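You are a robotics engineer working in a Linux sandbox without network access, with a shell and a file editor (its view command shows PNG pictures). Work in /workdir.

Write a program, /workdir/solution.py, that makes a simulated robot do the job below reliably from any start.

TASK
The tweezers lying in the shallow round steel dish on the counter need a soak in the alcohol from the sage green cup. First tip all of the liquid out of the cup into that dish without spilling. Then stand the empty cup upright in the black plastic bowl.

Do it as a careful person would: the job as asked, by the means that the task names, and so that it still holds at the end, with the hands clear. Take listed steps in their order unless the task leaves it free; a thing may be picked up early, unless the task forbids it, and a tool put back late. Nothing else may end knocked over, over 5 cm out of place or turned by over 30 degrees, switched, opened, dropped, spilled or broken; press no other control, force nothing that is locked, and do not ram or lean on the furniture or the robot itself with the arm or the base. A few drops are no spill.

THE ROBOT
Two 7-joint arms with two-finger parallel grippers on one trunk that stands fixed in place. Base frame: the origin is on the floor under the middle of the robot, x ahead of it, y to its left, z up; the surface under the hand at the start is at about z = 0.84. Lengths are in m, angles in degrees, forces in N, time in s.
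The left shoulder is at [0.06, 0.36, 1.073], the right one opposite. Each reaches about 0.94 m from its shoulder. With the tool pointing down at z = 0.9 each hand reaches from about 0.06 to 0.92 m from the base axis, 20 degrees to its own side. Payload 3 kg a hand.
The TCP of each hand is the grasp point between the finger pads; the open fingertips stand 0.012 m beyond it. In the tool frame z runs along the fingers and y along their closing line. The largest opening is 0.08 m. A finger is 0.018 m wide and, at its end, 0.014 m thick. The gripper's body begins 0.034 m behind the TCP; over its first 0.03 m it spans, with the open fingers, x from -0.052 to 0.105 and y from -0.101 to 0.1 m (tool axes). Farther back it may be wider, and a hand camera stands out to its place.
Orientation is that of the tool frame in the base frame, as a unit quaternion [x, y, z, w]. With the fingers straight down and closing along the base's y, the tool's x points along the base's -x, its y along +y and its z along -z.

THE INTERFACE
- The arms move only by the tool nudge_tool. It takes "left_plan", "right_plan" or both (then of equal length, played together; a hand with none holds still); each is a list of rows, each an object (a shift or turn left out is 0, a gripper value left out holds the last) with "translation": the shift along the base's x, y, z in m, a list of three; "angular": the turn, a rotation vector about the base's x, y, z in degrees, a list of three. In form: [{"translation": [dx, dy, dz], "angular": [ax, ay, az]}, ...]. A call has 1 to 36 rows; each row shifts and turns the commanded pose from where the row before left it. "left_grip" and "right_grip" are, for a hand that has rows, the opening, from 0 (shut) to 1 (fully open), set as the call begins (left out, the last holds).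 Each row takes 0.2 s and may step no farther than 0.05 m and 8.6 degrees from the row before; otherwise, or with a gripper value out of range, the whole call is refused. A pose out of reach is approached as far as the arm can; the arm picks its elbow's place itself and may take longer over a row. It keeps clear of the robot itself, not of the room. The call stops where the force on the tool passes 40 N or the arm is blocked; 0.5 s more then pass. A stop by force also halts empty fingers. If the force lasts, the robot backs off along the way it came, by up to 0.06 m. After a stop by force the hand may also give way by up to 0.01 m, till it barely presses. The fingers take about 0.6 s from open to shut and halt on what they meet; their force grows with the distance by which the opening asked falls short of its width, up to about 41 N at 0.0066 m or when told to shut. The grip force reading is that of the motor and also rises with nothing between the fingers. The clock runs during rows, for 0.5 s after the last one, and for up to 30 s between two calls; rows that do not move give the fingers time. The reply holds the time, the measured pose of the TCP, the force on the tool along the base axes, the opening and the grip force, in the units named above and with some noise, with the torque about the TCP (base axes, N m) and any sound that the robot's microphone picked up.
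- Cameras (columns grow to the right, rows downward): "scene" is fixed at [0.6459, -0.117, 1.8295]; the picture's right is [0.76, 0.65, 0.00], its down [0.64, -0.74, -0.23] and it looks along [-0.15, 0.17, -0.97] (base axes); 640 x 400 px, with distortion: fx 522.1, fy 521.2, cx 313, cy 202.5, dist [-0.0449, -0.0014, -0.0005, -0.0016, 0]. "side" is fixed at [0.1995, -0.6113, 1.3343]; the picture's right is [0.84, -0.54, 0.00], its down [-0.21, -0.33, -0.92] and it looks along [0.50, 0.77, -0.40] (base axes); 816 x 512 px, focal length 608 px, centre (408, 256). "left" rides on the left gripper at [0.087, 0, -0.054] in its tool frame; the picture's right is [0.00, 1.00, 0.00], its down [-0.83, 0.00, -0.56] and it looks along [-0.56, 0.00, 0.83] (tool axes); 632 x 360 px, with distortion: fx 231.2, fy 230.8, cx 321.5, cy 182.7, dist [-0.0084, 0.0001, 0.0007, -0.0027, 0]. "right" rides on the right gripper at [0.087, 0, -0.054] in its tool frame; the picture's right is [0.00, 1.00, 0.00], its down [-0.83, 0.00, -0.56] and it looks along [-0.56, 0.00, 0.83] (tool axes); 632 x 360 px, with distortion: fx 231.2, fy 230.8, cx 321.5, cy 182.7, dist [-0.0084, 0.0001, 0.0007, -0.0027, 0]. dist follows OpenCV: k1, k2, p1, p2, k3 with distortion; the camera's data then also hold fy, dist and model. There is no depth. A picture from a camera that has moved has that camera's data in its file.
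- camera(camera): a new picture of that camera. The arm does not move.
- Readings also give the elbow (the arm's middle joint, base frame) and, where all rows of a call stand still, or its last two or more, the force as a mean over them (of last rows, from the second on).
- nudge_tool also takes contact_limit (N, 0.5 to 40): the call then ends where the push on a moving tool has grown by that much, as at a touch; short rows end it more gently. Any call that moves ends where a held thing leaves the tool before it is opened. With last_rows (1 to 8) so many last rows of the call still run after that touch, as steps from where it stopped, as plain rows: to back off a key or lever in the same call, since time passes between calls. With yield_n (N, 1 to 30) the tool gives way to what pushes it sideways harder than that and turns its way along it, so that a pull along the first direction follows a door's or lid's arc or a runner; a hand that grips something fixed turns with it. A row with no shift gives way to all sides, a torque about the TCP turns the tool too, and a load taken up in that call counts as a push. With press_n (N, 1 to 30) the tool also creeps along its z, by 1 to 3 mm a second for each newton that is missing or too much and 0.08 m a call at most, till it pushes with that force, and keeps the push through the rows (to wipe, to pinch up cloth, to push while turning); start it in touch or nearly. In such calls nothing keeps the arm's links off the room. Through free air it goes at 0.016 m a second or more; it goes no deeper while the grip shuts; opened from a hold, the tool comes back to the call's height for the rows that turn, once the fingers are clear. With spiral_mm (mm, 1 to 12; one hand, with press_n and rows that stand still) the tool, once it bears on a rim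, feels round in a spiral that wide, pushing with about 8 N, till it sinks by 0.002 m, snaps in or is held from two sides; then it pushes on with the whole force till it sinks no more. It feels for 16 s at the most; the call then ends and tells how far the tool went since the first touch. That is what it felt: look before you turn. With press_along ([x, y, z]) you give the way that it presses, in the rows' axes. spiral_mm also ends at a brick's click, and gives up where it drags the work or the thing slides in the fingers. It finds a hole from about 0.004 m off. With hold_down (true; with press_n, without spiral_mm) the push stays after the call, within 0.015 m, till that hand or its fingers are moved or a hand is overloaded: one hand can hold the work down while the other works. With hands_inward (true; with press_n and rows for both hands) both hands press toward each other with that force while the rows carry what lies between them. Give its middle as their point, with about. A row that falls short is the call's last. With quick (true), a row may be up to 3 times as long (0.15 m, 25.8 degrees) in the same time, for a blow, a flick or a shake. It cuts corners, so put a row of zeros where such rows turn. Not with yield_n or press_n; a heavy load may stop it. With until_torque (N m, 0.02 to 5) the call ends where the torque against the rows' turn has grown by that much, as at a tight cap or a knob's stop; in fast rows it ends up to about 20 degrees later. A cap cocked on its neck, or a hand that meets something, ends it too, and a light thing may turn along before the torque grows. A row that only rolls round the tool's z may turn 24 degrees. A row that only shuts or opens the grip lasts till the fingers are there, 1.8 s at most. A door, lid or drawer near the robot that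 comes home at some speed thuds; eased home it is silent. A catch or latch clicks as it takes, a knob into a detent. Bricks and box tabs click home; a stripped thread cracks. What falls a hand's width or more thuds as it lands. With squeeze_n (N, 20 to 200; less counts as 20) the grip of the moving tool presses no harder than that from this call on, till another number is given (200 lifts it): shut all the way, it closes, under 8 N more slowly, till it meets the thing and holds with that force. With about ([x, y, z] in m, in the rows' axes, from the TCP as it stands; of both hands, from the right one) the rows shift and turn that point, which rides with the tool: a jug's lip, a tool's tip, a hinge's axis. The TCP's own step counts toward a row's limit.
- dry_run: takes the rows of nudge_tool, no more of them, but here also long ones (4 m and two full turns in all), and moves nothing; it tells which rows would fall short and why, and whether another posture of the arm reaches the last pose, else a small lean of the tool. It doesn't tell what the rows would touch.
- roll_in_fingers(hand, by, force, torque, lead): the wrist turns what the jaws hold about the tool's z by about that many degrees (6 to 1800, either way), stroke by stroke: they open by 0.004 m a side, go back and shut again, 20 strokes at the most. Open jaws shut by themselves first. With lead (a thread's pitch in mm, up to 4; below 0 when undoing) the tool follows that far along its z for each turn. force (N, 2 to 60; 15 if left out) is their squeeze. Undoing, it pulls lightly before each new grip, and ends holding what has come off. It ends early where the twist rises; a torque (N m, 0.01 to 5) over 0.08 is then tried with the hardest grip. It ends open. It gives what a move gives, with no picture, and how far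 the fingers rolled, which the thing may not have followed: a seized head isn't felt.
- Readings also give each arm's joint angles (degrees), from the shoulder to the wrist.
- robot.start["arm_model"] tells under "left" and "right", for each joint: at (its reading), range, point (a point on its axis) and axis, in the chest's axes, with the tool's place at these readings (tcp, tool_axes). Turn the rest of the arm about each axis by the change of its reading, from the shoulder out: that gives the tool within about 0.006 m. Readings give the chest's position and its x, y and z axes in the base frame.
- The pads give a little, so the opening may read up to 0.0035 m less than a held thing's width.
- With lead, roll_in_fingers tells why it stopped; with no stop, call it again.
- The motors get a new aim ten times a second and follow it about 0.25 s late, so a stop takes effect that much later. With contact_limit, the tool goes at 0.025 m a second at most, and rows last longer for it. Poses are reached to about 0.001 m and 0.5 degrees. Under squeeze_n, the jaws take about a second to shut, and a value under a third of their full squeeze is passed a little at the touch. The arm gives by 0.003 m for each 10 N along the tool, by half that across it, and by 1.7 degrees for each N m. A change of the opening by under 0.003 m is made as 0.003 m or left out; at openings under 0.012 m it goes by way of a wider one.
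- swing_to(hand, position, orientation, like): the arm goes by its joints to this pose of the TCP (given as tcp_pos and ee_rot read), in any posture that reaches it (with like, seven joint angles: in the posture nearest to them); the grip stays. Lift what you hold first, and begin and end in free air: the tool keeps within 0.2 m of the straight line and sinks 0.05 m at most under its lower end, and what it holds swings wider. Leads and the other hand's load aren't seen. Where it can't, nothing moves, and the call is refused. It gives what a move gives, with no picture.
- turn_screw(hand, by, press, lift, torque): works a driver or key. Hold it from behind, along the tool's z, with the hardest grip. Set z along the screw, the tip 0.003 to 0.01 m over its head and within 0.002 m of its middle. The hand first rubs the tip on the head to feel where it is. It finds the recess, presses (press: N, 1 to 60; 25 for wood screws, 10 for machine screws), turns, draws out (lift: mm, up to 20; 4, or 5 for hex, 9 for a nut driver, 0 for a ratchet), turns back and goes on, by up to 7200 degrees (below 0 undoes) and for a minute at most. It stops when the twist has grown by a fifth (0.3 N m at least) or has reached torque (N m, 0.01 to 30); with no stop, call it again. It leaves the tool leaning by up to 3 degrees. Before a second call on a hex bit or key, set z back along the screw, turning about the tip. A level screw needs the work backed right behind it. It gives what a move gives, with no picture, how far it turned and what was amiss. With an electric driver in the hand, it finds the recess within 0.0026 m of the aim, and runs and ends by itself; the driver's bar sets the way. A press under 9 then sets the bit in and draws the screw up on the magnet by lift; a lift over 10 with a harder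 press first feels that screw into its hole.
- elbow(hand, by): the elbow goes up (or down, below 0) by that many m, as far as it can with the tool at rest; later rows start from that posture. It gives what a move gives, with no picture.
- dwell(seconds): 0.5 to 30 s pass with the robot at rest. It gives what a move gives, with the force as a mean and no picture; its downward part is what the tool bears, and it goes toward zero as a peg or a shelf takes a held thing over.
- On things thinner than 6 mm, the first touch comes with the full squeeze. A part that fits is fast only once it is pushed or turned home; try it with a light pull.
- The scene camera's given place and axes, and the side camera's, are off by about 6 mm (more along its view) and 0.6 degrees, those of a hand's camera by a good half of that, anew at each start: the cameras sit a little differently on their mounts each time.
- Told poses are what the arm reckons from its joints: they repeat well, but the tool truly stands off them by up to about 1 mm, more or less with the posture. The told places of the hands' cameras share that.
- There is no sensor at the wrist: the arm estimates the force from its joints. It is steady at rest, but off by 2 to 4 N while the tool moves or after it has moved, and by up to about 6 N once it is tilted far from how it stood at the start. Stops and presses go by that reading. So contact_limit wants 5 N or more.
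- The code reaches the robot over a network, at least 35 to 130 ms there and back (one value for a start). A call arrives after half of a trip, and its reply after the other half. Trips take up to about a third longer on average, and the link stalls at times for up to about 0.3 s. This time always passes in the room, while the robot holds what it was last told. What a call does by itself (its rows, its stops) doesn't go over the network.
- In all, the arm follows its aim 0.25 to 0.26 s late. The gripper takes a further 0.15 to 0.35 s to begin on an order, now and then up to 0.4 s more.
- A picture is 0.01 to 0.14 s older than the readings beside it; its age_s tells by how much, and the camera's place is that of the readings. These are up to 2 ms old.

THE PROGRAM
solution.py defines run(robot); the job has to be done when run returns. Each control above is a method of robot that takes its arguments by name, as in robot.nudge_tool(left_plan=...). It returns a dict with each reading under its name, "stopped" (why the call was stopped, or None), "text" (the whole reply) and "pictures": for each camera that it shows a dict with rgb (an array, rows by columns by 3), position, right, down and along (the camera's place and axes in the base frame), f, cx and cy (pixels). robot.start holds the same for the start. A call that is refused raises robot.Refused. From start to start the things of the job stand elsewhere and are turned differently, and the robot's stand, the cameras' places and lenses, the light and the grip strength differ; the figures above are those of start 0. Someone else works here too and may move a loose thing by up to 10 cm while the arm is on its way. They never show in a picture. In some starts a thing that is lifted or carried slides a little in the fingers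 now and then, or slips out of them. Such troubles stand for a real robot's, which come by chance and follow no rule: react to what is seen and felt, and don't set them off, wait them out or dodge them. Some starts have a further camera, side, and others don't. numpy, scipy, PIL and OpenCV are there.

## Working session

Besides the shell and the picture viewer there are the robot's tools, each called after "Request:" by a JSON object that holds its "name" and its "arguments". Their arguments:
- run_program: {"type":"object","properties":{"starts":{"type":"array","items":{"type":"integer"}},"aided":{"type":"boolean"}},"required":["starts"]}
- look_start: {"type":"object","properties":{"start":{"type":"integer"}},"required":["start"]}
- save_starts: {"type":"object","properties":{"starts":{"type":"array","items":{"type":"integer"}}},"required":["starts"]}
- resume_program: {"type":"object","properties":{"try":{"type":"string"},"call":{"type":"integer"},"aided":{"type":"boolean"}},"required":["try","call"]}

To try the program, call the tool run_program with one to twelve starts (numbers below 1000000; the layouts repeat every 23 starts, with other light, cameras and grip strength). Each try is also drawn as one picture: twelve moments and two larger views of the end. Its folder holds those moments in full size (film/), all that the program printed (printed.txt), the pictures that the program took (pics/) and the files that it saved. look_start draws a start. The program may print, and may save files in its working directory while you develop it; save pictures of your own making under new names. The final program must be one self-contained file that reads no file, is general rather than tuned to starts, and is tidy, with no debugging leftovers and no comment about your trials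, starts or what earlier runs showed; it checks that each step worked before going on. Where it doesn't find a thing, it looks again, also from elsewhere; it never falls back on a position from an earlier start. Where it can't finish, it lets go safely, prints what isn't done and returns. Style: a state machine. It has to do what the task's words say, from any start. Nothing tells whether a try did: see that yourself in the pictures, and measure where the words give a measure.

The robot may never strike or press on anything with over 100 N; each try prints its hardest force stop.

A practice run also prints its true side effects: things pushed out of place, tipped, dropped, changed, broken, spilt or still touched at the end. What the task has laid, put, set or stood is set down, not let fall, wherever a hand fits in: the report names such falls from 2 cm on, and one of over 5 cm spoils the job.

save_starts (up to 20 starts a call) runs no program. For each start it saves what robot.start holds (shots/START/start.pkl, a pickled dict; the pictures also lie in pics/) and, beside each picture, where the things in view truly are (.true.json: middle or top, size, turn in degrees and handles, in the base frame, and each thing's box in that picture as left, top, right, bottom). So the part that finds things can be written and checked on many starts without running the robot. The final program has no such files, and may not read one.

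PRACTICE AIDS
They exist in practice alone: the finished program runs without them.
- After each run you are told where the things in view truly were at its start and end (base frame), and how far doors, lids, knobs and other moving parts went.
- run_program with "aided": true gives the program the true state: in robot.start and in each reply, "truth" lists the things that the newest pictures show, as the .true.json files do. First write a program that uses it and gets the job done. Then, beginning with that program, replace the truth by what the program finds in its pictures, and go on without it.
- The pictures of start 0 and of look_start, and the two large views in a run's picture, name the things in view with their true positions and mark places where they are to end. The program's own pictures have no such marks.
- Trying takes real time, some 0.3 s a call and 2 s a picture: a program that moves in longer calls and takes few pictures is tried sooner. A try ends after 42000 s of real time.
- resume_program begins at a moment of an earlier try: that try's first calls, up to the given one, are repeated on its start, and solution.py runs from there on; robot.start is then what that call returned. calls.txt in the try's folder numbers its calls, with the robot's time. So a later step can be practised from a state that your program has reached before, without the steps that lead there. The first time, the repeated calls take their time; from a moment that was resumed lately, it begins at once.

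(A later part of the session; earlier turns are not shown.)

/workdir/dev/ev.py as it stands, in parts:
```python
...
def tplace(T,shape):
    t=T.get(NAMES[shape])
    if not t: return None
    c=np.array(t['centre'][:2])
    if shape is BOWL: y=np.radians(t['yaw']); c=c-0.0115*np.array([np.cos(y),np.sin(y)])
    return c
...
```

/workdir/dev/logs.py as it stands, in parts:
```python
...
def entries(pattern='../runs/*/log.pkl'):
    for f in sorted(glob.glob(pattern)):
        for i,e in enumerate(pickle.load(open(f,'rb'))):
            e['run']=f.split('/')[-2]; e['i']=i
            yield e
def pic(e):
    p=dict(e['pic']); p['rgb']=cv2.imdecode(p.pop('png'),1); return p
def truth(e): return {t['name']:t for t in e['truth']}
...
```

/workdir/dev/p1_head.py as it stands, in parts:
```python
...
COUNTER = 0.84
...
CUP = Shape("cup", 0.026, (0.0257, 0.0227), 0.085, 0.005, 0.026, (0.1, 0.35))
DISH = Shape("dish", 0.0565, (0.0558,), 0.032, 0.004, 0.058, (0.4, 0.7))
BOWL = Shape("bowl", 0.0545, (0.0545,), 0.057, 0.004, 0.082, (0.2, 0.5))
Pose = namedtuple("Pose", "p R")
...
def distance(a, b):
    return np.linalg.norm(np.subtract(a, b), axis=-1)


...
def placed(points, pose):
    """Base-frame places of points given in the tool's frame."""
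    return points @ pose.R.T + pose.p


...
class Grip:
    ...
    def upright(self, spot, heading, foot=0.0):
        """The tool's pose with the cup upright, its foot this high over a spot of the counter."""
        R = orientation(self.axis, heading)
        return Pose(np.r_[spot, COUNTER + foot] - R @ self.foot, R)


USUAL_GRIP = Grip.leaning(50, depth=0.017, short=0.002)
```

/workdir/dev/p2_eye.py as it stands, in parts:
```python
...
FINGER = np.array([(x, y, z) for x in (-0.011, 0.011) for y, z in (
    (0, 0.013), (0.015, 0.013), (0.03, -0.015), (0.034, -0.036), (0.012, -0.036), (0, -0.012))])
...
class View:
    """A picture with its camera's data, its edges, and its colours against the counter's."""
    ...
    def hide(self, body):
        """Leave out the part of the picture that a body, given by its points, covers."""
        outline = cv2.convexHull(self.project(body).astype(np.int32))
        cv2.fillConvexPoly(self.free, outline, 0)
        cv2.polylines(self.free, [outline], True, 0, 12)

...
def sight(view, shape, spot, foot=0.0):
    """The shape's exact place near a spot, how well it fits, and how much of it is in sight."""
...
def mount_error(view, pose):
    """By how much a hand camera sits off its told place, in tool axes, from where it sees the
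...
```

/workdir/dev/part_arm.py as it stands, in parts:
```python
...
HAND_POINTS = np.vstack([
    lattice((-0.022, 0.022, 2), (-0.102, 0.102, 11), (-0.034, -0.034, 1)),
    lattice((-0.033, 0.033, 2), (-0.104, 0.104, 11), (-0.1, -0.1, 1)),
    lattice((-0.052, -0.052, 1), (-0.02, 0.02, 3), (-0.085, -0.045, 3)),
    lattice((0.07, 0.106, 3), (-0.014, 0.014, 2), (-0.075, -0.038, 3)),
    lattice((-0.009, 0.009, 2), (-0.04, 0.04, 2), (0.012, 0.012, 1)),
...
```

```bash
cd /workdir/dev && cat part_arm.py && cat tail_collect.py
```

```text
# ---------------------------------------------------------------- arms

class Arm:
    """One arm: its kinematics, for judging paths, and its moves."""

    ROW_TIME = 0.2
    MAX_ROWS = 36

    def __init__(self, robot, side):
        self.robot, self.side = robot, side
        self.outward = 1 if side == "left" else -1
        self.reading = robot.start
        model = robot.start["arm_model"][side]
        chest = np.array(robot.start["chest position"])
        self.model_joints = np.radians(model["at"])
        self.model_pose = Pose(np.array(model["tcp"]) + chest, self.pose.R)
        self.limits = np.radians(model["range"]).T
        self.pivots = np.array(model["point"]) + chest
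        self.axes = np.array([unit(np.array(axis)) for axis in model["axis"]])
        self.shoulder = self.pivots[0]

    @property
    def pose(self):
        return Pose(np.array(self.reading[f"{self.side}_tcp_pos"]),
                    Rotation.from_quat(self.reading[f"{self.side}_ee_rot"]).as_matrix())

    @property
    def joints(self):
        return np.radians(self.reading[f"{self.side}_joint angles"])

    @property
    def gap(self):
        return self.reading[f"{self.side}_finger_gap"]

    def headings(self, spot):
        """Headings of the tool worth trying at a spot, about the line from the shoulder."""
        dx, dy = spot - self.shoulder[:2]
        return np.arctan2(dy, dx) + self.outward * np.radians([60, 45, 30, 20, 10, 0, -10, -25])

    def forward(self, joints):
        """The tool's pose, the Jacobian and the wrist's centre at these joint angles."""
        R, shift, pivots, axes = np.eye(3), np.zeros(3), [], []
        for pivot, axis, angle in zip(self.pivots, self.axes, joints - self.model_joints):
            pivots.append(R @ pivot + shift)
            axes.append(R @ axis)
            R = R @ turn(axis * angle)
            shift = pivots[-1] - R @ pivot
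        tcp = R @ self.model_pose.p + shift
        jacobian = np.hstack([np.cross(axes, tcp - np.array(pivots)), axes]).T
        return Pose(tcp, R @ self.model_pose.R), jacobian, pivots[4]

    def solve(self, joints, pose, rounds=10):
        """Least change of the joints that reaches a pose, and by how much it falls short."""
        for _ in range(rounds):
            now, jacobian, _ = self.forward(joints)
            error = np.r_[pose.p - now.p, turn_between(now.R, pose.R)]
            if np.abs(error).max() < 3e-4:
                break
            step = jacobian.T @ np.linalg.solve(jacobian @ jacobian.T + 3e-5 * np.eye(6), error)
            joints = np.clip(joints + step * min(1.0, 0.3 / np.abs(step).max()), *self.limits)
        return joints, max(np.linalg.norm(error[:3]), 0.1 * np.linalg.norm(error[3:]))

    def postures(self, pose):
        """Elbow-up postures for a pose, the wrist beside or under the hand."""
        dx, dy = pose.p[:2] - self.shoulder[:2]
        swivel = -self.outward * np.degrees(np.arctan2(dy, dx))
        seeds = ([swivel, 25, 10, 110, -85, 30, -70], [swivel, 55, 5, 65, -15, 15, -165])
        found = (self.solve(np.radians(seed), pose, rounds=40) for seed in seeds)
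        return [joints for joints, short in found if short < 0.001]

    def strain(self, joints, path):
        """How near a path comes to joint ends, singular postures and things on the counter
        with the wrist (infinite if out of reach), and the joints at its end."""
        worst = 0.0
        for pose in path:
            joints, short = self.solve(joints, pose)
            if short > 0.0015:
                return np.inf, joints
            _, jacobian, wrist = self.forward(joints)
            slack = min((joints - self.limits[0]).min(), (self.limits[1] - joints).min())
            agility = np.linalg.svd(jacobian, compute_uv=False)[-1]
            worst = max(worst, max(0.0, 1 - slack / 0.5) ** 2 + max(0.0, 1 - agility / 0.14) ** 2
                        + max(0.0, COUNTER + 0.135 - wrist[2]) / 0.02)
        return worst, joints

    def rows(self, start, path):
        return [{"translation": (b.p - a.p).tolist(),
                 "angular": np.degrees(turn_between(a.R, b.R)).tolist()}
                for a, b in zip([start] + path, path)]

    def can_follow(self, path):
        reply = self.robot.dry_run(**{f"{self.side}_plan": self.rows(self.pose, path)})
        return "fall short" not in reply["text"]

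    def follow(self, path, speed=0.15, turn_speed=35, **options):
        """Go along a path, easing in and out of each call. Returns why it stopped, or None."""
        path = [self.pose] + list(path)
        legs = [max(distance(a.p, b.p) / speed, 1e-6,
                    np.degrees(np.linalg.norm(turn_between(a.R, b.R))) / turn_speed)
                for a, b in zip(path, path[1:])]
        clock = np.r_[0, np.cumsum(legs)]
        needed = 2 + int(1.5 * clock[-1] / self.ROW_TIME)
        calls = -(-needed // self.MAX_ROWS)
        share = np.linspace(0, 1, -(-needed // calls) + 1)[1:]
        for call in range(calls):
            times = (call + share ** 2 * (3 - 2 * share)) / calls * clock[-1]
            marks = np.interp(times, clock, np.arange(len(path)))
            starts = np.minimum(marks.astype(int), len(legs) - 1)
            poses = [blend(path[i], path[i + 1], mark - i) for i, mark in zip(starts, marks)]
            stopped = self.nudge(self.rows(self.pose, poses), **options)
            if stopped:
                return stopped
        return None

    def nudge(self, rows, **options):
        self.reading = self.robot.nudge_tool(**{f"{self.side}_plan": rows}, **options)
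        return self.reading["stopped"]

    def move(self, pose, **options):
        return self.follow([pose], **options)

    def swing(self, pose, joints):
        """Go to a pose by the joints. Returns whether the robot did."""
        try:
            self.reading = self.robot.swing_to(
                hand=self.side, position=pose.p.tolist(), like=np.degrees(joints).tolist(),
                orientation=Rotation.from_matrix(pose.R).as_quat().tolist())
        except self.robot.Refused:
            return False
        return not self.reading["stopped"]

    def set_fingers(self, opening):
        self.nudge([{}] * 5, **{f"{self.side}_grip": opening})

    def wait(self, seconds):
        self.reading = self.robot.dwell(seconds=seconds)


# ---------------------------------------------------------------- paths

# Points on the hand in tool axes: palm, back, the box under it, camera, fingers.
HAND_POINTS = np.vstack([
    lattice((-0.022, 0.022, 2), (-0.102, 0.102, 11), (-0.034, -0.034, 1)),
    lattice((-0.033, 0.033, 2), (-0.104, 0.104, 11), (-0.1, -0.1, 1)),
    lattice((-0.052, -0.052, 1), (-0.02, 0.02, 3), (-0.085, -0.045, 3)),
    lattice((0.07, 0.106, 3), (-0.014, 0.014, 2), (-0.075, -0.038, 3)),
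    lattice((-0.009, 0.009, 2), (-0.04, 0.04, 2), (0.012, 0.012, 1)),
    lattice((-0.011, 0.011, 2), (-0.054, 0.054, 2), (-0.02, -0.02, 1))])

CLUTTER_HEIGHT = 0.025
CARRY_HEIGHT = BOWL.height + 0.012
POUR_TILTS = np.arange(0, 111, 5)


class Grip:
    """How the cup sits in the hand: the middle of its rim and its axis, in tool axes."""

    def __init__(self, rim, axis):
        self.rim, self.axis = rim, axis
        self.ahead = unit(UP - axis[2] * axis)
        self.left = np.cross(axis, self.ahead)
        ring = rim + CUP.rim * self.spoke(np.linspace(0, 2 * np.pi, 24, endpoint=False))
        self.points = np.vstack([ring - down * axis for down in np.linspace(0, CUP.height, 25)])

    @classmethod
    def planned(cls, lean=np.radians(50), depth=0.017, short=0.002):
        """The fingers lean from the vertical and pinch the wall `depth` under the rim."""
        axis = np.array([np.sin(lean), 0.0, -np.cos(lean)])
        ahead = np.array([np.cos(lean), 0.0, np.sin(lean)])
        return cls(depth * axis + short * ahead, axis)

    def spoke(self, angle):
        return np.multiply.outer(np.cos(angle), self.ahead) + np.multiply.outer(np.sin(angle), self.left)

    def upright(self, spot, heading, foot=0.0):
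        """The tool's pose with the cup upright, its foot this high over a spot of the counter."""
        R = orientation(self.axis, heading)
        return Pose(np.r_[spot, COUNTER + foot + CUP.height] - R @ self.rim, R)


def clearance(points, places, clutter=0.0):
    """Least height of base-frame points over the things, and over clutter this high anywhere."""
    ground = np.full(len(points), clutter)
    for shape, spot in places.items():
        away = distance(points[:, :2], spot) - shape.extent
        ground = np.maximum(ground, np.interp(away, [0.006, 0.02], [shape.height, 0]))
    return (points[:, 2] - COUNTER - ground).min()


def skimming(grip, pose, places, margin=0.012):
    """The pose at the height at which the hand and the cup just clear everything."""
    room = min(clearance(placed(HAND_POINTS, pose), places, CLUTTER_HEIGHT) - 0.01,
               clearance(placed(grip.points, pose), places) - margin)
    return raised(pose, -room)


def carry_path(grip, start, end, places):
    """The straight way between two poses, with the cup low and rising only to clear things."""
    steps = 2 + int(distance(start.p, end.p) / 0.006)
    return [skimming(grip, pose, places) for pose in line(start, end, steps)]


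def pour_path(grip, places, heading, lip_angle, nearer):
    """Poses that tip the cup through POUR_TILTS about its lip, low over the dish, and the
    lip's mean height over the dish's rim while the liquid runs."""
    spoke = grip.spoke(lip_angle)
    lip = grip.rim + CUP.rim * spoke
    aim = places[DISH] - nearer * np.array([np.cos(heading), np.sin(heading)])
    path = []
    for tilt in np.radians(POUR_TILTS):
        R = orientation(np.cos(tilt) * grip.axis - np.sin(tilt) * spoke, heading)
        flow = R @ (np.sin(tilt) * grip.axis + np.cos(tilt) * spoke)
        place = np.r_[aim - 0.017 * flow[:2], COUNTER]
        path.append(skimming(grip, Pose(place - R @ lip, R), places, margin=0.007))
    heights = np.array([placed(lip, pose)[2] for pose in path]) - COUNTER - DISH.height
    return path, heights[(POUR_TILTS >= 55) & (POUR_TILTS <= 95)].mean()


Plan = namedtuple("Plan", "cost heading path joints")


def ranked(plans):
    return sorted((plan for plan in plans if np.isfinite(plan.cost)), key=lambda plan: plan.cost)


def grasp_plans(arm, places, foot=0.0):
    """Ways to take the cup, best first: a look pose high over it and the way down."""
    others = {shape: spot for shape, spot in places.items() if shape is not CUP}
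    plans = []
    for heading in arm.headings(places[CUP]):
        low = Grip.planned().upright(places[CUP], heading, foot)
        room = clearance(placed(HAND_POINTS, low), others)
        path = [raised(low, height) for height in (0.18, 0.12, 0.06, 0.0)]
        for joints in arm.postures(path[0]):
            cost, _ = arm.strain(joints, path)
            cost += max(0.0, 0.012 - room) / 0.008 + 0.08 * abs(heading)
            plans.append(Plan(cost, heading, path, joints))
    return ranked(plans)


def pour_plans(arm, start, joints, grip, places):
    """Ways to carry the cup to the dish and tip it, best first. The lip is kept between the
    fingers' tips and the cup's front; it goes round or nearer only for a far dish."""
    for lip_angle, nearer in ((30, 0.0), (45, 0.01), (55, 0.025)):
        plans = []
        for heading in arm.headings(places[DISH]):
            path, height = pour_path(grip, places, heading, arm.outward * np.radians(lip_angle), nearer)
            cost, _ = arm.strain(joints, line(start, path[0], 3) + path[2::2])
            plans.append(Plan(cost + height / 0.04, (heading, arm.outward * np.radians(lip_angle), nearer), path, joints))
        yield from ranked(plans)


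def stand_plans(arm, start, joints, grip, spot, foot):
    """Ways to carry the cup upright to a spot and lower it there, best first."""
    plans = []
    for heading in arm.headings(spot):
        path = line(start, grip.upright(spot, heading, CARRY_HEIGHT)) + [grip.upright(spot, heading, foot)]
        cost, end = arm.strain(joints, path)
        plans.append(Plan(cost + 0.1 * np.linalg.norm(turn_between(start.R, path[-1].R)), heading, path, end))
    return ranked(plans)


import pickle
def truth_places(T):
    T={t['name']:t for t in T}; out={}
    if 'sage tool cup' in T: out[CUP]=np.array(T['sage tool cup']['centre'][:2])
    if 'steel instrument dish' in T: out[DISH]=np.array(T['steel instrument dish']['centre'][:2])
    if 'black tint bowl' in T:
        b=T['black tint bowl']; y=np.radians(b['yaw']); out[BOWL]=np.array(b['centre'][:2])-0.0115*np.array([np.cos(y),np.sin(y)])
    return out
low_path=carry_path
class Lost(Exception): pass
def run(robot):
    arms={s:Arm(robot,s) for s in('left','right')}; P=truth_places(robot.start['truth']); log=[]; S={'arm':None,'poured':False}
    def save(tag,r):
        for c,p in r['pictures'].items():
            m={k:v for k,v in p.items() if k!='rgb'}; m['png']=cv2.imencode('.png',p['rgb'])[1]
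            log.append(dict(tag=tag,cam=c,pic=m,truth=r['truth'],hands={s:(a.pose.p,a.pose.R,a.gap) for s,a in arms.items()},side=S['arm'] and S['arm'].side))
        pickle.dump(log,open('log.pkl','wb'))
    save('start',robot.start)
    def look(tag,*cams):
        arm=S['arm']
        for c in cams:
            r=robot.camera(camera=c); save(tag,r)
            for k,v in truth_places(r['truth']).items():
                if k is not CUP or not S.get('held'):
                    if distance(v,P[k])>0.002 and tag not in('open','end'): print('MOVED',tag,k.name,P[k].round(3),v.round(3))
                    P[k]=v
        t=[t for t in r['truth'] if t['name']=='sage tool cup']
        if S.get('held') and t:
            inh=(np.array(t[0]['centre'])-arm.pose.p)@arm.pose.R*1000
            if 'inh' in S and distance(inh,S['inh'])>3: print('SLID',tag,arm.reading['time'],(inh-S['inh']).round(1),t[0]['tilt'],arm.gap)
            S['inh']=inh
        if S.get('held') and (arm.gap<0.045 or 'left the tool' in (arm.reading['stopped'] or '')):
            print('LOST',tag,arm.reading['time'],arm.pose.p,t and (t[0]['centre'],t[0]['tilt'])); S['held']=False; S.pop('inh',0)
            arm.set_fingers(1); arm.move(raised(arm.pose,0.1),speed=0.1); look('lost',arm.side,'scene')
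            raise Lost()
        if arm.reading['stopped'] and tag!='touch': print(tag,arm.reading['stopped'])
        S['tilt']=t and t[0]['tilt']
    G=Grip.planned(); best=[]
    O=lambda:{k:v for k,v in P.items() if k is not CUP}
    for arm in arms.values():
        for g in grasp_plans(arm,P)[:1]:
            _,q=arm.strain(g.joints,g.path[:3]); pp=next(pour_plans(arm,g.path[2],q,G,O()),None); st=stand_plans(arm,g.path[2],q,G,P[BOWL],0.004)
            best.append((g.cost+(pp.cost if pp else 6)+(st[0].cost if st else 3),arm.side,g))
    _,side,g=min(best,key=lambda b:b[0]); arm=S['arm']=arms[side]; other=arms['left' if side=='right' else 'right']
    other.move(Pose(np.array([0.36,0.45*other.outward,1.3]),other.pose.R),speed=0.25)
    def attempt():
        g=grasp_plans(arm,P)[0]
        arm.swing(g.path[0],g.joints); look('high',side,'scene')
        for i in range(3):
            c0=P[CUP]; low=G.upright(P[CUP],g.heading); arm.move(raised(low,0.11)); look('mid',side)
            if distance(c0,P[CUP])>0.002: continue
            arm.move(raised(low,0.045)); look('hover',side)
            if distance(c0,P[CUP])<0.002: break
        arm.move(low,speed=0.025,contact_limit=10); look('down',side)
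        arm.set_fingers(0); S['held']=True; look('shut',side)
        arm.move(raised(low,0.012),speed=0.03); look('lift1',side)
        if not S['poured']:
            for i in range(3):
                d0=P[DISH]
                for pp in pour_plans(arm,arm.pose,arm.joints,G,O()):
                    way=low_path(G,arm.pose,pp.path[0],O())
                    if arm.can_follow([way[-1]]+pp.path): break
                k=next((i for i,p in enumerate(way) if p.p[2]>way[0].p[2]+0.002),0)
                if k: arm.follow(way[:k],speed=0.06,turn_speed=20); look('beside',side)
                if distance(d0,P[DISH])>0.002: continue
                arm.follow(way[k:],speed=0.06,turn_speed=20); look('over',side,'scene')
                if distance(d0,P[DISH])<0.002: break
            arm.follow(pp.path[:8],speed=0.06,turn_speed=25); look('pour35',side)
            arm.follow(pp.path[8:],speed=0.07,turn_speed=33); look('pour110',side)
            arm.wait(1.5); S['poured']=True
            arm.follow(pp.path[::-1],speed=0.1,turn_speed=35); look('back',side)
        for i in range(3):
            b0=P[BOWL]
            for st in stand_plans(arm,arm.pose,arm.joints,G,P[BOWL],BOWL.floor):
                if arm.can_follow(st.path): break
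            way=low_path(G,arm.pose,st.path[-2],O()); k=max(1,len(way)-14)
            arm.follow(way[:k],speed=0.1); look('short',side,'scene')
            if distance(b0,P[BOWL])>0.002: continue
            arm.follow(way[k:],speed=0.1); look('overbowl',side)
            if distance(b0,P[BOWL])<0.002: break
        arm.move(raised(st.path[-1],0.015),speed=0.06); look('inbowl',side)
        arm.move(raised(st.path[-1],-0.008),speed=0.012,contact_limit=6); look('touch',side)
        arm.set_fingers(0.85); S['held']=False; look('open',side)
        arm.move(raised(arm.pose,0.14),speed=0.1); look('end',side,'scene')
    for n in range(3):
        try: attempt(); print(side,'done'); return
        except Lost:
            if S['tilt']: print('tilted',S['tilt']); return
```

```bash
cd /workdir && ls; ls runs | tail -20; ls runs/014* | head; for d in runs/014*; do echo $d; cat $d/printed.txt | head -20; done 2>/dev/null | head -120; cat dev/ev.py; cat dev/logs.py
```

```text
dev
pics
runs
shots
solution.py
start0
008_start6
008_start7
008_start8
009_start3
010_start3
011_start3
012_start3
013_start3
014_start10
014_start11
014_start13
014_start14
014_start15
014_start16
014_start17
014_start18
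014_start19
014_start20
014_start22
014_start9
runs/014_start10:
calls.txt
film
film.png
log.pkl
pics
printed.txt
solution.py

runs/014_start11:
runs/014_start10
left done
runs/014_start11
SLID beside 24.0 [-9.   0.1  7.8] 0 0.0518
MOVED over dish [0.8  0.05] [ 0.84 -0.01]
SLID over 28.5 [-10.1  -2.4   9.2] 3 0.0516
MOVED over dish [ 0.84 -0.01] [ 0.875 -0.033]
MOVED over dish [ 0.875 -0.033] [ 0.905 -0.051]
SLID pour110 46.8 [5.  1.  5.8] 100 0.0515
MOVED back dish [ 0.905 -0.051] [ 0.915 -0.053]
SLID short 61.1 [ -3.4  -4.6 -12.5] 12 0.0524
MOVED overbowl bowl [ 0.685 -0.21 ] [ 0.641 -0.259]
MOVED short bowl [ 0.641 -0.259] [ 0.638 -0.263]
MOVED short bowl [ 0.638 -0.263] [ 0.634 -0.267]
MOVED inbowl bowl [ 0.634 -0.267] [ 0.589 -0.315]
left done
runs/014_start13
left done
runs/014_start14
left done
runs/014_start15
SLID beside 20.0 [-9.1 -1.   7.8] 0 0.051
MOVED over dish [0.8  0.05] [ 0.754 -0.056]
MOVED over dish [ 0.754 -0.056] [ 0.753 -0.074]
SLID over 27.1 [-20.2 -16.2  25.7] 0 0.033
LOST over 27.1 [ 0.7481 -0.0081  0.9528] ([0.756, 0.009, 0.882], 0)
MOVED lost cup [0.859 0.163] [0.756 0.009]
MOVED over dish [ 0.753 -0.074] [ 0.753 -0.076]
left done
runs/014_start16
right done
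runs/014_start17
right done
runs/014_start18
left done
runs/014_start19
left done
runs/014_start20
left done
runs/014_start22
left done
runs/014_start9
right done
import sys,time
exec(open('p1_head.py').read()+open('p2_eye.py').read())
import logs,common
NAMES={CUP:'sage tool cup',DISH:'steel instrument dish',BOWL:'black tint bowl'}
def tplace(T,shape):
    t=T.get(NAMES[shape])
    if not t: return None
    c=np.array(t['centre'][:2])
    if shape is BOWL: y=np.radians(t['yaw']); c=c-0.0115*np.array([np.cos(y),np.sin(y)])
    return c
def handview(p,pose,gap):
    v=View(p); m=mount_error(v,pose)
    if m is not None: v.position+=pose.R@m
    for s in(1,-1): v.hide(placed((FINGER+[0,gap/2,0])*[1,s,1],pose))
    return v
def start_views(s):
    d,T=common.load(s); V={}
    for c,p in d['pictures'].items():
        V[c]=handview(p,Pose(np.array(d[c+'_tcp_pos']),Rotation.from_quat(d[c+'_ee_rot']).as_matrix()),0.08) if c in('left','right') else View(p)
    return V,T
import pickle,glob,numpy as np,cv2
def entries(pattern='../runs/*/log.pkl'):
    for f in sorted(glob.glob(pattern)):
        for i,e in enumerate(pickle.load(open(f,'rb'))):
            e['run']=f.split('/')[-2]; e['i']=i
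            yield e
def pic(e):
    p=dict(e['pic']); p['rgb']=cv2.imdecode(p.pop('png'),1); return p
def truth(e): return {t['name']:t for t in e['truth']}
def sheet(ims,cols,out,w=None):
    if w: ims=[cv2.resize(im,(w,int(im.shape[0]*w/im.shape[1])),interpolation=cv2.INTER_AREA) for im in ims]
    H=max(i.shape[0] for i in ims); W=max(i.shape[1] for i in ims); ims=[np.pad(i,((0,H-i.shape[0]),(0,W-i.shape[1]),(0,0))) for i in ims]
    while len(ims)%cols: ims.append(ims[0]*0)
    cv2.imwrite(out,np.vstack([np.hstack(ims[i:i+cols]) for i in range(0,len(ims),cols)])[...,::-1])
def label(im,t,c=(255,255,0)):
    im=np.ascontiguousarray(im); cv2.putText(im,t,(5,20),0,0.6,c,2); return im
```

View /workdir/start0/pics/000_scene.png

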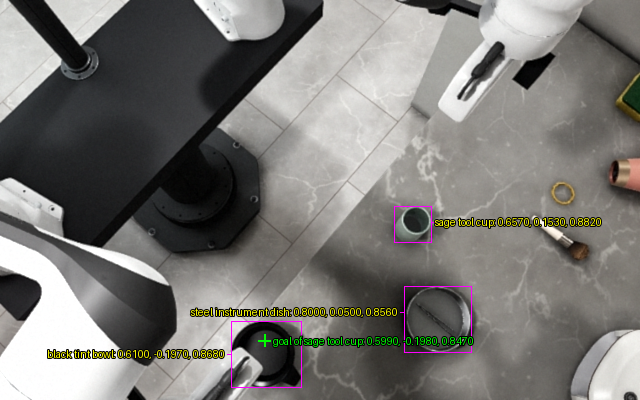

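```bash
cd /workdir; cat runs/014_start11/calls.txt | head -70; echo; cat runs/014_start15/calls.txt | head -60; ls runs | head -30; ls dev
```

```text
1 3.4 s nudge_tool
2 6.8 s swing_to
3 6.9 s camera
4 7.0 s camera
5 8.6 s nudge_tool
6 8.7 s camera
7 10.5 s nudge_tool
8 10.6 s camera
9 14.2 s nudge_tool
10 14.3 s camera
11 16.4 s nudge_tool
12 16.5 s camera
13 18.1 s nudge_tool
14 18.2 s camera
15 18.4 s dry_run
16 24.0 s nudge_tool
17 24.1 s camera
18 28.5 s nudge_tool
19 28.7 s camera
20 28.8 s camera
21 29.0 s dry_run
22 34.2 s nudge_tool
23 34.3 s camera
24 34.5 s camera
25 34.8 s dry_run
26 36.5 s nudge_tool
27 36.6 s camera
28 36.8 s camera
29 41.0 s nudge_tool
30 41.1 s camera
31 46.8 s nudge_tool
32 46.9 s camera
33 49.0 s dwell
34 56.7 s nudge_tool
35 56.8 s camera
36 56.9 s dry_run
37 61.1 s nudge_tool
38 61.2 s camera
39 61.4 s camera
40 63.6 s nudge_tool
41 63.7 s camera
42 63.9 s dry_run
43 64.9 s nudge_tool
44 65.0 s camera
45 65.1 s camera
46 65.2 s dry_run
47 66.2 s nudge_tool
48 66.3 s camera
49 66.4 s camera
50 69.3 s nudge_tool
51 69.4 s camera
52 71.2 s nudge_tool
53 71.3 s camera
54 73.4 s nudge_tool
55 73.5 s camera
56 76.5 s nudge_tool
57 76.6 s camera
58 76.8 s camera

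1 3.4 s nudge_tool
2 7.7 s swing_to
3 7.8 s camera
4 7.8 s camera
5 9.4 s nudge_tool
6 9.5 s camera
7 11.2 s nudge_tool
8 11.2 s camera
9 14.8 s nudge_tool
10 14.9 s camera
11 16.9 s nudge_tool
12 17.0 s camera
13 18.4 s nudge_tool
14 18.4 s camera
15 18.6 s dry_run
16 20.0 s nudge_tool
17 20.1 s camera
18 25.1 s nudge_tool
19 25.2 s camera
20 25.3 s camera
21 25.5 s dry_run
22 27.1 s nudge_tool
23 27.2 s camera
24 27.3 s camera
25 29.7 s nudge_tool
26 32.1 s nudge_tool
27 32.1 s camera
28 32.3 s camera
29 34.6 s swing_to
30 34.7 s camera
31 34.8 s camera
32 36.6 s nudge_tool
33 36.8 s camera
34 38.4 s nudge_tool
35 38.5 s camera
36 42.1 s nudge_tool
37 42.2 s camera
38 44.2 s nudge_tool
39 44.3 s camera
40 45.9 s nudge_tool
41 46.0 s camera
42 46.1 s dry_run
43 50.3 s nudge_tool
44 50.4 s camera
45 50.5 s camera
46 50.7 s dry_run
47 51.7 s nudge_tool
48 51.8 s camera
49 51.9 s camera
50 56.1 s nudge_tool
51 56.2 s camera
52 63.0 s nudge_tool
53 63.1 s camera
54 65.2 s dwell
55 70.0 s nudge_tool
56 74.5 s nudge_tool
57 74.6 s camera
58 74.7 s dry_run
59 76.7 s nudge_tool
60 76.8 s camera
003_start0
004_start0
005_start0
005_start1
005_start12
005_start21
006_start1
007_start1
008_start1
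008_start2
008_start3
008_start4
008_start5
008_start6
008_start7
008_start8
009_start3
010_start3
011_start3
012_start3
013_start3
014_start10
014_start11
014_start13
014_start14
014_start15
014_start16
014_start17
014_start18
014_start19
a.png
b.png
cal.py
common.py
e1.py
e2.pkl
e2.py
e3.py
ev.py
hand.png
hand.py
hand2.py
k1.py
k2.py
k3.py
kin.py
lay.py
lib.py
logs.py
m_left.png
m_scene.png
m_side.png
mk.sh
model3.py
mont.py
old
p1.py
p1_head.py
p2_eye.py
part_arm.py
part_eye.py
part_find.py
part_head.py
reach.py
sheet.py
tab.py
tail_collect.py
tail_deep.py
tail_slip.py
tail_splash.py
wet.py
```

```bash
cd /workdir && for d in runs/00[1-7]*; do echo == $d; head -c 600 $d/printed.txt; done 2>/dev/null | head -100; cat runs/005_start1/calls.txt | head -40
```

```text
== runs/003_start0
['Refused', 'start']
[{'name': 'sage tool cup', 'centre': [0.657, 0.153, 0.882], 'size': [0.052, 0.052, 0.085], 'yaw': 169.0, 'tilt': 0, 'foot_top_z': [0.84, 0.925]}, {'name': 'steel instrument dish', 'centre': [0.8, 0.05, 0.856], 'size': [0.116, 0.113, 0.032], 'yaw': 0.0, 'tilt': 0, 'foot_top_z': [0.84, 0.872]}, {'name': 'black tint bowl', 'centre': [0.61, -0.197, 0.868], 'size': [0.134, 0.109, 0.057], 'yaw': 3.0, 'tilt': 0, 'foot_top_z': [0.84, 0.897]}, {'name': 'nail drill switch', 'centre': [0.873, -0.258, 0.865], 'handles': [[0.873, -0.258, 0.865]], 'moves': 'slides', 'axis': [0.98, -0.17== runs/004_start0
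turn 4.6 None [0.6042 0.269  1.2378] err [ 0.3  0.4 -0.1] 0.2 [4.8, -1.3, 4.6, 95.5, 0.1, 86.0, -90.6] 0.08 0.1 [-0.8, 0.1, 0.5] {}
above 12.9 None [0.6556 0.1546 1.0276] err [-0.2 -0.  -0.4] 0.2 [115.4, -59.8, -99.0, 125.6, -68.7, 16.3, -180.2] 0.08 0.0 [-1.6, 2.5, -1.0] {}
    {'name': 'sage tool cup', 'centre': [0.657, 0.153, 0.882], 'size': [0.052, 0.052, 0.085], 'yaw': 169.0, 'tilt': 0, 'foot_top_z': [0.84, 0.925]}
    {'name': 'steel instrument dish', 'centre': [0.8, 0.05, 0.856], 'size': [0.116, 0.113, 0.032], 'yaw': 0.0, 'tilt': 0, 'foot_top_z': [0.84, 0.872]}
near 15.0 None [0.6564 0.== runs/005_start0
left [np.float64(1.1292101303175368), np.float64(1.2551334820283575)]
swing True [ 11.   2.   8. 125. -73.  24. -88.]
high 6.6 None [0.6548 0.1528 1.0874] [  9.   2.  11. 125. -73.  24. -88.] 0.08 [0.7, 2.4, 1.3] (array([-156.2,   -0.2,  133.4]), 0, [0.84, 0.925])
mid 8.7 None [0.6552 0.1527 1.019 ] [ 10.   9.  10. 124. -88.  24. -73.] 0.08 [-1.0, 1.8, 1.7] (array([-103.6,    0.5,   89.6]), 0, [0.84, 0.925])
hover 10.5 None [0.6558 0.1519 0.9521] [  11.   16.    9.  123. -101.   25.  -59.] 0.08 [-1.3, 2.9, 0.2] (array([-52.7,  -0.6,  46.3]), 0, [0.84, 0.925])
down 14.3 None [0.6547 0.1533 0.90== runs/005_start1
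left [np.float64(2.206478853642043)]
swing True [  12.   66.   -2.   32.  -13.   34. -161.]
high 8.6 None [0.9704 0.1816 1.0877] [  12.   66.   -1.   31.  -14.   34. -161.] 0.08 [0.4, -1.6, -0.9] (array([-156.3,    0.3,  133.7]), 0, [0.84, 0.925])
mid 10.5 None [0.9694 0.1807 1.0186] [  12.   66.   -2.   41.  -16.   24. -157.] 0.08 [-0.7, -0.1, -0.2] (array([-103.1,   -0.4,   89.7]), 0, [0.84, 0.925])
hover 12.1 None [0.9701 0.18   0.9524] [  12.   74.   -4.   37.  -17.   21. -154.] 0.08 [-1.1, -0.1, 0.8] (array([-52.8,  -1.1,  46.6]), 0, [0.84, 0.925])
down 15.9 None [0.969  0.1824 0.9087] [ == runs/005_start12
left [np.float64(1.174349200356677), np.float64(1.7430143444646398)]
swing True [  5.  -2.   8. 129. -74.  24. -87.]
high 6.4 None [0.6514 0.224  1.0875] [  6.  -2.   7. 129. -74.  24. -88.] 0.08 [3.9, 0.7, 1.0] (array([-155.4,    1.1,  134.4]), 0, [0.84, 0.925])
mid 8.4 None [0.6531 0.2246 1.019 ] [  6.   5.   6. 128. -90.  23. -70.] 0.08 [2.3, 1.4, 1.9] (array([-104.5,   -0.9,   88.6]), 0, [0.84, 0.925])
hover 10.3 None [0.6519 0.2246 0.9527] [   7.   13.    6.  127. -104.   24.  -55.] 0.08 [1.7, -0.8, 0.1] (array([-52.9,  -0.2,  47. ]), 0, [0.84, 0.925])
down 14.0 None [0.6514 0.2248 0.9078== runs/005_start21
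right [np.float64(4.212422496662411), np.float64(1.5274049672940422)]
swing True [  41.   49.   -4.   62.  -16.   20. -156.]
high 8.1 None [0.7592 0.1949 1.0877] [  40.   49.   -3.   62.  -17.   21. -156.] 0.0799 [-0.2, -0.3, 0.5] (array([-155.7,   -0.3,  134.4]), 0, [0.84, 0.925])
mid 10.0 None [0.7593 0.1948 1.0184] [  41.   53.   -5.   65.  -20.   13. -151.] 0.0799 [0.3, -1.2, 0.9] (array([-103.7,    0.3,   88.7]), 0, [0.84, 0.925])
hover 11.6 None [0.7593 0.1956 0.9526] [  42.   59.   -8.   63.  -21.    9. -148.] 0.0799 [-0.1, 0.2, -0.3] (array([-52.9,  -0.1,  46.8]), 0, [0.84, 0.925])
dow== runs/006_start1
23.8 None [0.9655, 0.1764, 0.9797] 0.0512 32.0 [  3.5  -1.4 -25.7] 0 [0.911, 0.997]
24.9 None [0.9595, 0.1712, 0.98] 0.0512 31.7 [  3.5  -0.2 -26. ] 0 [0.911, 0.997]
25.9 None [0.9532, 0.1657, 0.9798] 0.0512 32.0 [  3.8  -0.7 -25.8] 0 [0.911, 0.997]
27.0 None [0.9479, 0.1618, 0.9803] 0.0512 32.1 [  3.1  -0.8 -26.3] 0 [0.912, 0.997]
28.0 None [0.9411, 0.157, 0.9798] 0.0512 31.9 [  2.9  -1.  -25.8] 0 [0.912, 0.997]
29.1 None [0.9347, 0.1515, 0.9808] 0.0512 31.7 [  3.3  -0.5 -25.8] 0 [0.912, 0.997]
30.1 None [0.9296, 0.1474, 0.9803] 0.0512 32.0 [  3.4  -0.4 -26.3] 0 [0.912, 0.997]
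31.4 None [0.92== runs/007_start1
{Shape(name='cup', rim=0.026, foot=0.026, height=0.085, floor=0.005, extent=0.026): array([0.972, 0.181]), Shape(name='dish', rim=0.0565, foot=0.0555, height=0.032, floor=0.004, extent=0.058): array([0.8 , 0.05]), Shape(name='bowl', rim=0.0545, foot=0.042, height=0.057, floor=0.007, extent=0.082): array([ 0.60899695, -0.17532529])} 3.386419471764204 0.15517268149420632
shut 11.4 None [0.967  0.1786 0.899 ] 0.0515 (array([  5. ,   0.4, -16. ]), 0, [0.84, 0.926])
lift 14.2 None [0.9675 0.1818 0.9604] 0.0515 (array([  4.5,   0.2, -15.4]), 1, [0.902, 0.988])
carry 16.1 None [0.9274 0.1511 0.9608] 1 3.8 s nudge_tool
2 8.6 s swing_to
3 8.7 s camera
4 8.8 s camera
5 8.9 s camera
6 10.5 s nudge_tool
7 10.5 s camera
8 12.1 s nudge_tool
9 12.2 s camera
10 15.9 s nudge_tool
11 16.0 s camera
12 18.2 s nudge_tool
13 18.3 s camera
14 19.8 s nudge_tool
15 19.9 s camera
16 22.2 s nudge_tool
17 22.3 s camera
18 22.6 s camera
19 22.9 s dry_run
20 25.5 s nudge_tool
21 25.6 s camera
22 25.7 s camera
23 30.7 s nudge_tool
24 35.6 s nudge_tool
25 35.7 s camera
```

```bash
cd /workdir/dev && cat > e4.py <<'E'
exec(open('ev.py').read())
from collections import defaultdict
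out=defaultdict(list)
for e in logs.entries('../runs/014*/log.pkl'):
    if e['cam']!=e['side'] or e['run'] in('014_start11','014_start15'): continue
    p,R,gap=e['hands'][e['side']]; pose=Pose(p,R); T=logs.truth(e)
    v=View(logs.pic(e))
    if e['tag']=='high': m=mount_error(v,pose)
    if m is not None: v.position+=R@m
    for s in(1,-1): v.hide(placed((FINGER+[0,gap/2,0])*[1,s,1],pose))
    if gap<0.06: v.hide(placed(USUAL_GRIP.points,pose))
    for sh in(CUP,DISH,BOWL):
        c=tplace(T,sh)
        if c is None or (sh is CUP and gap<0.06): continue
        s=sight(v,sh,c,0.004 if sh is CUP and e['tag'] in('open','end') else 0)
        out[e['tag'],sh.name].append('%.2f/%.2f/%d/%d'%(s.seen,s.fit,1000*distance(s.spot,c),100*distance(c,p[:2])))
for k,v in out.items(): print(k,' '.join(v))
print((placed(HAND_POINTS,USUAL_GRIP.upright(np.zeros(2),0,0.004))-[0,0,COUNTER]).round(3)[np.argsort(placed(HAND_POINTS,USUAL_GRIP.upright(np.zeros(2),0))[:,2])[:12]]) if 'HAND_POINTS' in dir() else 0
E
python3 e4.py
```

```text
('high', 'cup') 1.00/0.94/1/0 1.00/0.86/1/0 1.00/0.93/1/0 1.00/0.94/2/0 1.00/0.90/0/0 1.00/0.97/1/0 1.00/0.96/1/0 1.00/0.94/0/0 1.00/0.97/1/0 1.00/0.95/1/0
('high', 'dish') 0.64/0.91/3/18 1.00/0.86/2/14 0.80/0.87/1/18 1.00/0.93/1/32 1.00/0.88/2/18 0.59/0.96/3/11 1.00/0.94/4/35 1.00/0.85/2/20 0.70/0.96/3/29 1.00/0.88/1/19
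('high', 'bowl') 0.00/0.00/19/34 0.78/0.94/0/29 0.15/0.32/8/27 0.00/0.00/19/60 0.64/0.85/2/41 0.00/0.00/19/51 -0.00/-0.00/19/41 0.55/0.86/4/36 0.00/0.00/19/46 0.76/0.90/2/24
('mid', 'cup') 1.00/0.77/0/0 1.00/0.85/0/0 1.00/0.77/1/0 1.00/0.85/1/0 1.00/0.83/1/0 1.00/0.83/1/0 1.00/0.82/1/0 1.00/0.81/0/0 1.00/0.77/1/0 1.00/0.86/1/0
('mid', 'dish') 0.73/0.91/2/18 1.00/0.87/0/14 0.97/0.89/2/18 0.82/0.95/1/32 1.00/0.87/1/18 0.59/0.97/3/11 0.33/0.89/6/35 1.00/0.85/2/20 0.64/0.96/4/29 1.00/0.93/1/19
('mid', 'bowl') 0.00/0.00/19/34 0.41/0.89/2/29 0.16/0.45/2/27 0.00/0.00/19/60 0.10/0.00/19/41 0.00/0.00/19/51 0.00/0.00/19/41 0.00/-0.00/19/36 0.00/0.00/19/45 0.69/0.83/1/24
('hover', 'cup') 1.00/0.81/1/0 1.00/0.89/0/0 1.00/0.84/1/0 1.00/0.86/0/0 1.00/0.85/1/0 1.00/0.83/0/0 1.00/0.82/1/0 1.00/0.89/0/0 1.00/0.85/1/0 1.00/0.86/1/0
('hover', 'dish') 0.83/0.90/3/18 1.00/0.94/1/14 1.00/0.94/2/18 0.31/0.85/2/32 1.00/0.93/1/18 0.55/0.94/2/11 0.00/0.00/19/35 1.00/0.95/2/20 0.21/0.10/19/29 1.00/0.94/2/19
('hover', 'bowl') 0.00/0.00/19/34 0.00/-0.00/19/29 0.00/-0.00/19/27 0.00/0.00/19/60 0.00/0.00/19/41 0.00/0.00/19/51 0.00/0.00/19/41 0.00/0.00/19/36 0.00/0.00/19/46 0.11/0.14/4/24
('down', 'cup') 0.70/0.80/0/0 0.81/0.86/1/0 0.91/0.83/1/0 0.92/0.83/0/0 0.78/0.88/0/0 0.79/0.85/0/0 0.68/0.89/1/0 0.71/0.82/1/0 0.97/0.83/1/0 0.66/0.88/0/0
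('down', 'dish') 0.46/0.96/4/18 1.00/0.96/2/14 0.69/0.97/3/18 0.00/0.00/19/32 0.70/0.95/3/18 0.35/0.97/3/11 0.00/0.00/19/35 0.80/0.96/3/20 0.00/0.00/19/29 0.48/0.93/3/19
('down', 'bowl') 0.00/0.00/19/34 0.00/0.00/19/29 0.00/0.00/19/27 0.00/0.00/19/60 0.00/0.00/19/41 0.00/0.00/19/51 0.00/0.00/19/41 0.00/0.00/19/36 0.00/0.00/19/46 0.00/0.00/19/24
('shut', 'dish') 0.46/0.96/4/18 1.00/0.96/2/14 0.68/0.97/3/18 0.00/0.00/19/32 0.70/0.95/3/18 0.38/0.98/3/11 0.00/0.00/19/35 0.79/0.95/2/20 0.00/0.00/19/29 0.48/0.95/3/19
('shut', 'bowl') 0.00/0.00/19/34 0.00/0.00/19/29 0.00/0.00/19/27 0.00/0.00/19/60 0.00/0.00/19/41 0.00/0.00/19/51 0.00/0.00/19/41 0.00/0.00/19/36 0.00/0.00/19/46 0.00/0.00/19/24
('lift1', 'dish') 0.55/0.95/4/18 1.00/0.96/2/14 0.82/0.97/3/18 0.00/0.00/19/32 0.84/0.93/2/18 0.47/0.97/2/11 0.00/0.00/19/35 1.00/0.95/3/20 0.00/0.00/19/29 0.58/0.94/3/19
('lift1', 'bowl') 0.00/0.00/19/34 0.00/0.00/19/29 0.00/0.00/19/27 0.00/0.00/19/60 0.00/0.00/19/41 0.00/0.00/19/51 0.00/0.00/19/41 0.00/0.00/19/36 0.00/0.00/19/46 0.00/-0.00/19/24
('beside', 'dish') 0.81/0.94/1/10 1.00/0.95/1/11 0.83/0.95/2/10 0.71/0.94/1/10 1.00/0.90/1/10 0.49/0.96/2/10 0.91/0.96/3/10 1.00/0.91/1/10 0.76/0.95/1/10 1.00/0.96/0/10
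('beside', 'bowl') 0.00/0.00/19/27 0.00/0.00/19/29 0.00/0.00/19/20 0.00/0.00/19/42 0.00/0.00/19/37 0.00/0.00/19/50 0.00/0.00/19/21 0.00/0.00/19/29 0.00/0.00/19/27 0.00/0.00/19/26
('over', 'dish') 0.56/0.93/0/4 0.54/0.95/0/4 0.55/0.96/1/4 0.53/0.96/2/4 0.56/0.91/1/4 0.55/0.93/1/4 0.57/0.95/1/4 0.56/0.96/1/4 0.52/0.94/1/4 0.56/0.94/1/4
('over', 'bowl') 0.00/0.00/19/20 0.00/0.00/19/29 0.00/0.00/19/15 0.00/0.00/19/36 0.00/0.00/19/34 0.00/0.00/19/37 0.00/0.00/19/17 0.00/0.00/19/25 -0.00/-0.00/19/19 0.00/0.00/19/29
('pour35', 'dish') 0.87/0.95/0/4 0.83/0.94/0/4 0.83/0.96/1/4 0.83/0.92/1/4 0.88/0.91/0/4 0.86/0.94/0/4 0.90/0.95/1/4 0.90/0.95/0/4 0.80/0.94/1/4 0.89/0.94/1/5
('pour35', 'bowl') 0.00/0.00/19/21 0.00/0.00/19/28 -0.00/-0.00/19/17 0.00/0.00/19/38 0.00/0.00/19/37 0.00/0.00/19/36 0.00/0.00/19/18 0.00/0.00/19/25 0.00/0.00/19/18 0.00/0.00/19/32
('pour110', 'dish') 0.42/0.86/4/2 0.44/0.90/1/2 0.50/0.87/1/2 0.48/0.91/6/2 0.49/0.93/5/2 0.46/0.89/2/2 0.47/0.86/5/2 0.49/0.88/4/2 0.49/0.92/4/2 0.40/0.92/1/2
('pour110', 'bowl') 0.00/0.00/19/26 0.00/0.00/19/33 0.00/0.00/19/21 0.00/0.00/19/41 0.00/0.00/19/36 0.00/0.00/19/41 0.00/0.00/19/23 0.00/0.00/19/30 0.00/0.00/19/24 0.00/0.00/19/32
('back', 'dish') 0.56/0.93/0/4 0.55/0.93/1/4 0.56/0.97/1/4 0.54/0.95/2/4 0.57/0.96/2/4 0.54/0.95/1/4 0.59/0.95/1/4 0.57/0.96/1/4 0.54/0.93/1/4 0.57/0.93/1/4
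('back', 'bowl') 0.00/0.00/19/20 0.00/0.00/19/29 0.00/0.00/19/15 0.00/0.00/19/36 0.00/0.00/19/34 0.00/0.00/19/37 0.00/0.00/19/17 0.00/0.00/19/25 0.00/0.00/19/19 0.00/0.00/19/29
('short', 'dish') 1.00/0.93/0/17 1.00/0.95/3/25 1.00/0.94/2/12 0.27/0.73/7/31 0.19/0.53/3/26 0.08/0.21/4/33 1.00/0.95/2/14 1.00/0.91/2/21 1.00/0.91/1/15 1.00/0.96/5/22
('short', 'bowl') 0.00/0.00/19/7 0.23/0.65/1/8 0.03/0.05/19/7 0.51/0.97/1/8 0.65/0.92/1/8 0.47/0.91/1/8 0.00/0.00/19/7 0.16/0.45/3/7 0.16/0.05/19/7 0.38/0.88/1/8
('overbowl', 'dish') 1.00/0.94/2/25 0.67/0.96/4/33 1.00/0.93/4/20 0.00/0.00/19/39 0.00/0.00/19/34 0.00/0.00/19/41 1.00/0.94/3/21 0.90/0.94/2/29 1.00/0.93/1/23 0.49/0.96/6/30
('overbowl', 'bowl') 0.35/0.98/1/0 0.28/0.79/1/0 0.34/0.93/1/0 0.32/0.90/2/0 0.37/0.99/2/0 0.36/0.86/1/0 0.40/0.77/2/0 0.38/0.86/1/0 0.31/0.75/2/0 0.38/0.95/2/0
('inbowl', 'dish') 0.57/0.96/3/25 0.30/0.81/5/33 0.78/0.95/5/20 0.00/0.00/19/39 0.00/0.00/19/34 0.00/0.00/19/41 0.69/0.96/3/21 0.44/0.97/4/29 1.00/0.94/2/23 0.16/0.09/19/30
('inbowl', 'bowl') 0.39/0.98/1/0 0.39/0.98/0/0 0.39/0.96/1/0 0.41/0.97/1/0 0.39/0.99/1/0 0.38/0.88/1/0 0.40/0.77/1/0 0.39/0.95/1/0 0.42/0.88/1/0 0.40/0.90/2/0
('touch', 'dish') 0.47/0.96/3/25 0.14/0.38/4/33 0.63/0.95/5/20 0.00/0.00/19/39 0.00/0.00/19/34 0.00/0.00/19/41 0.55/0.96/3/21 0.33/0.91/4/29 0.82/0.94/2/23 0.00/0.00/19/30
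('touch', 'bowl') 0.42/0.97/1/0 0.40/0.99/0/0 0.41/0.95/1/0 0.41/0.99/1/0 0.42/0.98/1/0 0.40/0.84/1/0 0.44/0.79/2/0 0.41/0.94/2/0 0.41/0.92/1/0 0.42/0.91/1/0
('open', 'cup') 0.54/0.86/0/0 0.72/0.93/0/0 0.87/0.93/1/0 0.77/0.81/0/0 0.65/0.94/1/0 0.65/0.85/1/0 0.54/0.89/1/0 0.63/0.93/1/0 0.83/0.90/1/0 0.52/0.90/1/0
('open', 'dish') 0.47/0.97/3/25 0.14/0.38/4/33 0.64/0.96/5/20 0.00/0.00/19/39 0.00/0.00/19/34 0.00/0.00/19/41 0.56/0.96/4/21 0.34/0.93/4/29 0.82/0.94/2/23 0.00/0.00/19/30
('open', 'bowl') 0.40/0.97/1/0 0.39/0.98/0/0 0.40/0.95/1/0 0.41/0.96/1/0 0.40/0.99/1/0 0.38/0.81/1/0 0.40/0.79/1/0 0.39/0.94/2/0 0.42/0.92/1/0 0.40/0.90/1/0
('end', 'cup') 1.00/0.95/1/0 1.00/0.97/1/0 1.00/0.97/0/0 1.00/0.97/1/0 1.00/0.98/1/0 1.00/0.97/1/0 1.00/0.95/1/0 1.00/0.98/0/0 1.00/0.98/2/0 1.00/0.99/2/0
('end', 'dish') 1.00/0.89/1/25 1.00/0.91/3/33 1.00/0.89/2/20 0.00/0.00/19/39 0.00/0.00/19/34 0.10/0.26/4/41 1.00/0.93/3/21 1.00/0.89/2/29 1.00/0.88/3/23 1.00/0.95/6/30
('end', 'bowl') 1.00/0.97/1/0 1.00/0.93/0/0 1.00/0.91/0/0 1.00/0.90/1/0 1.00/0.98/1/0 1.00/0.96/2/0 1.00/0.90/2/0 1.00/0.94/1/0 1.00/0.91/2/0 1.00/0.97/2/0
```

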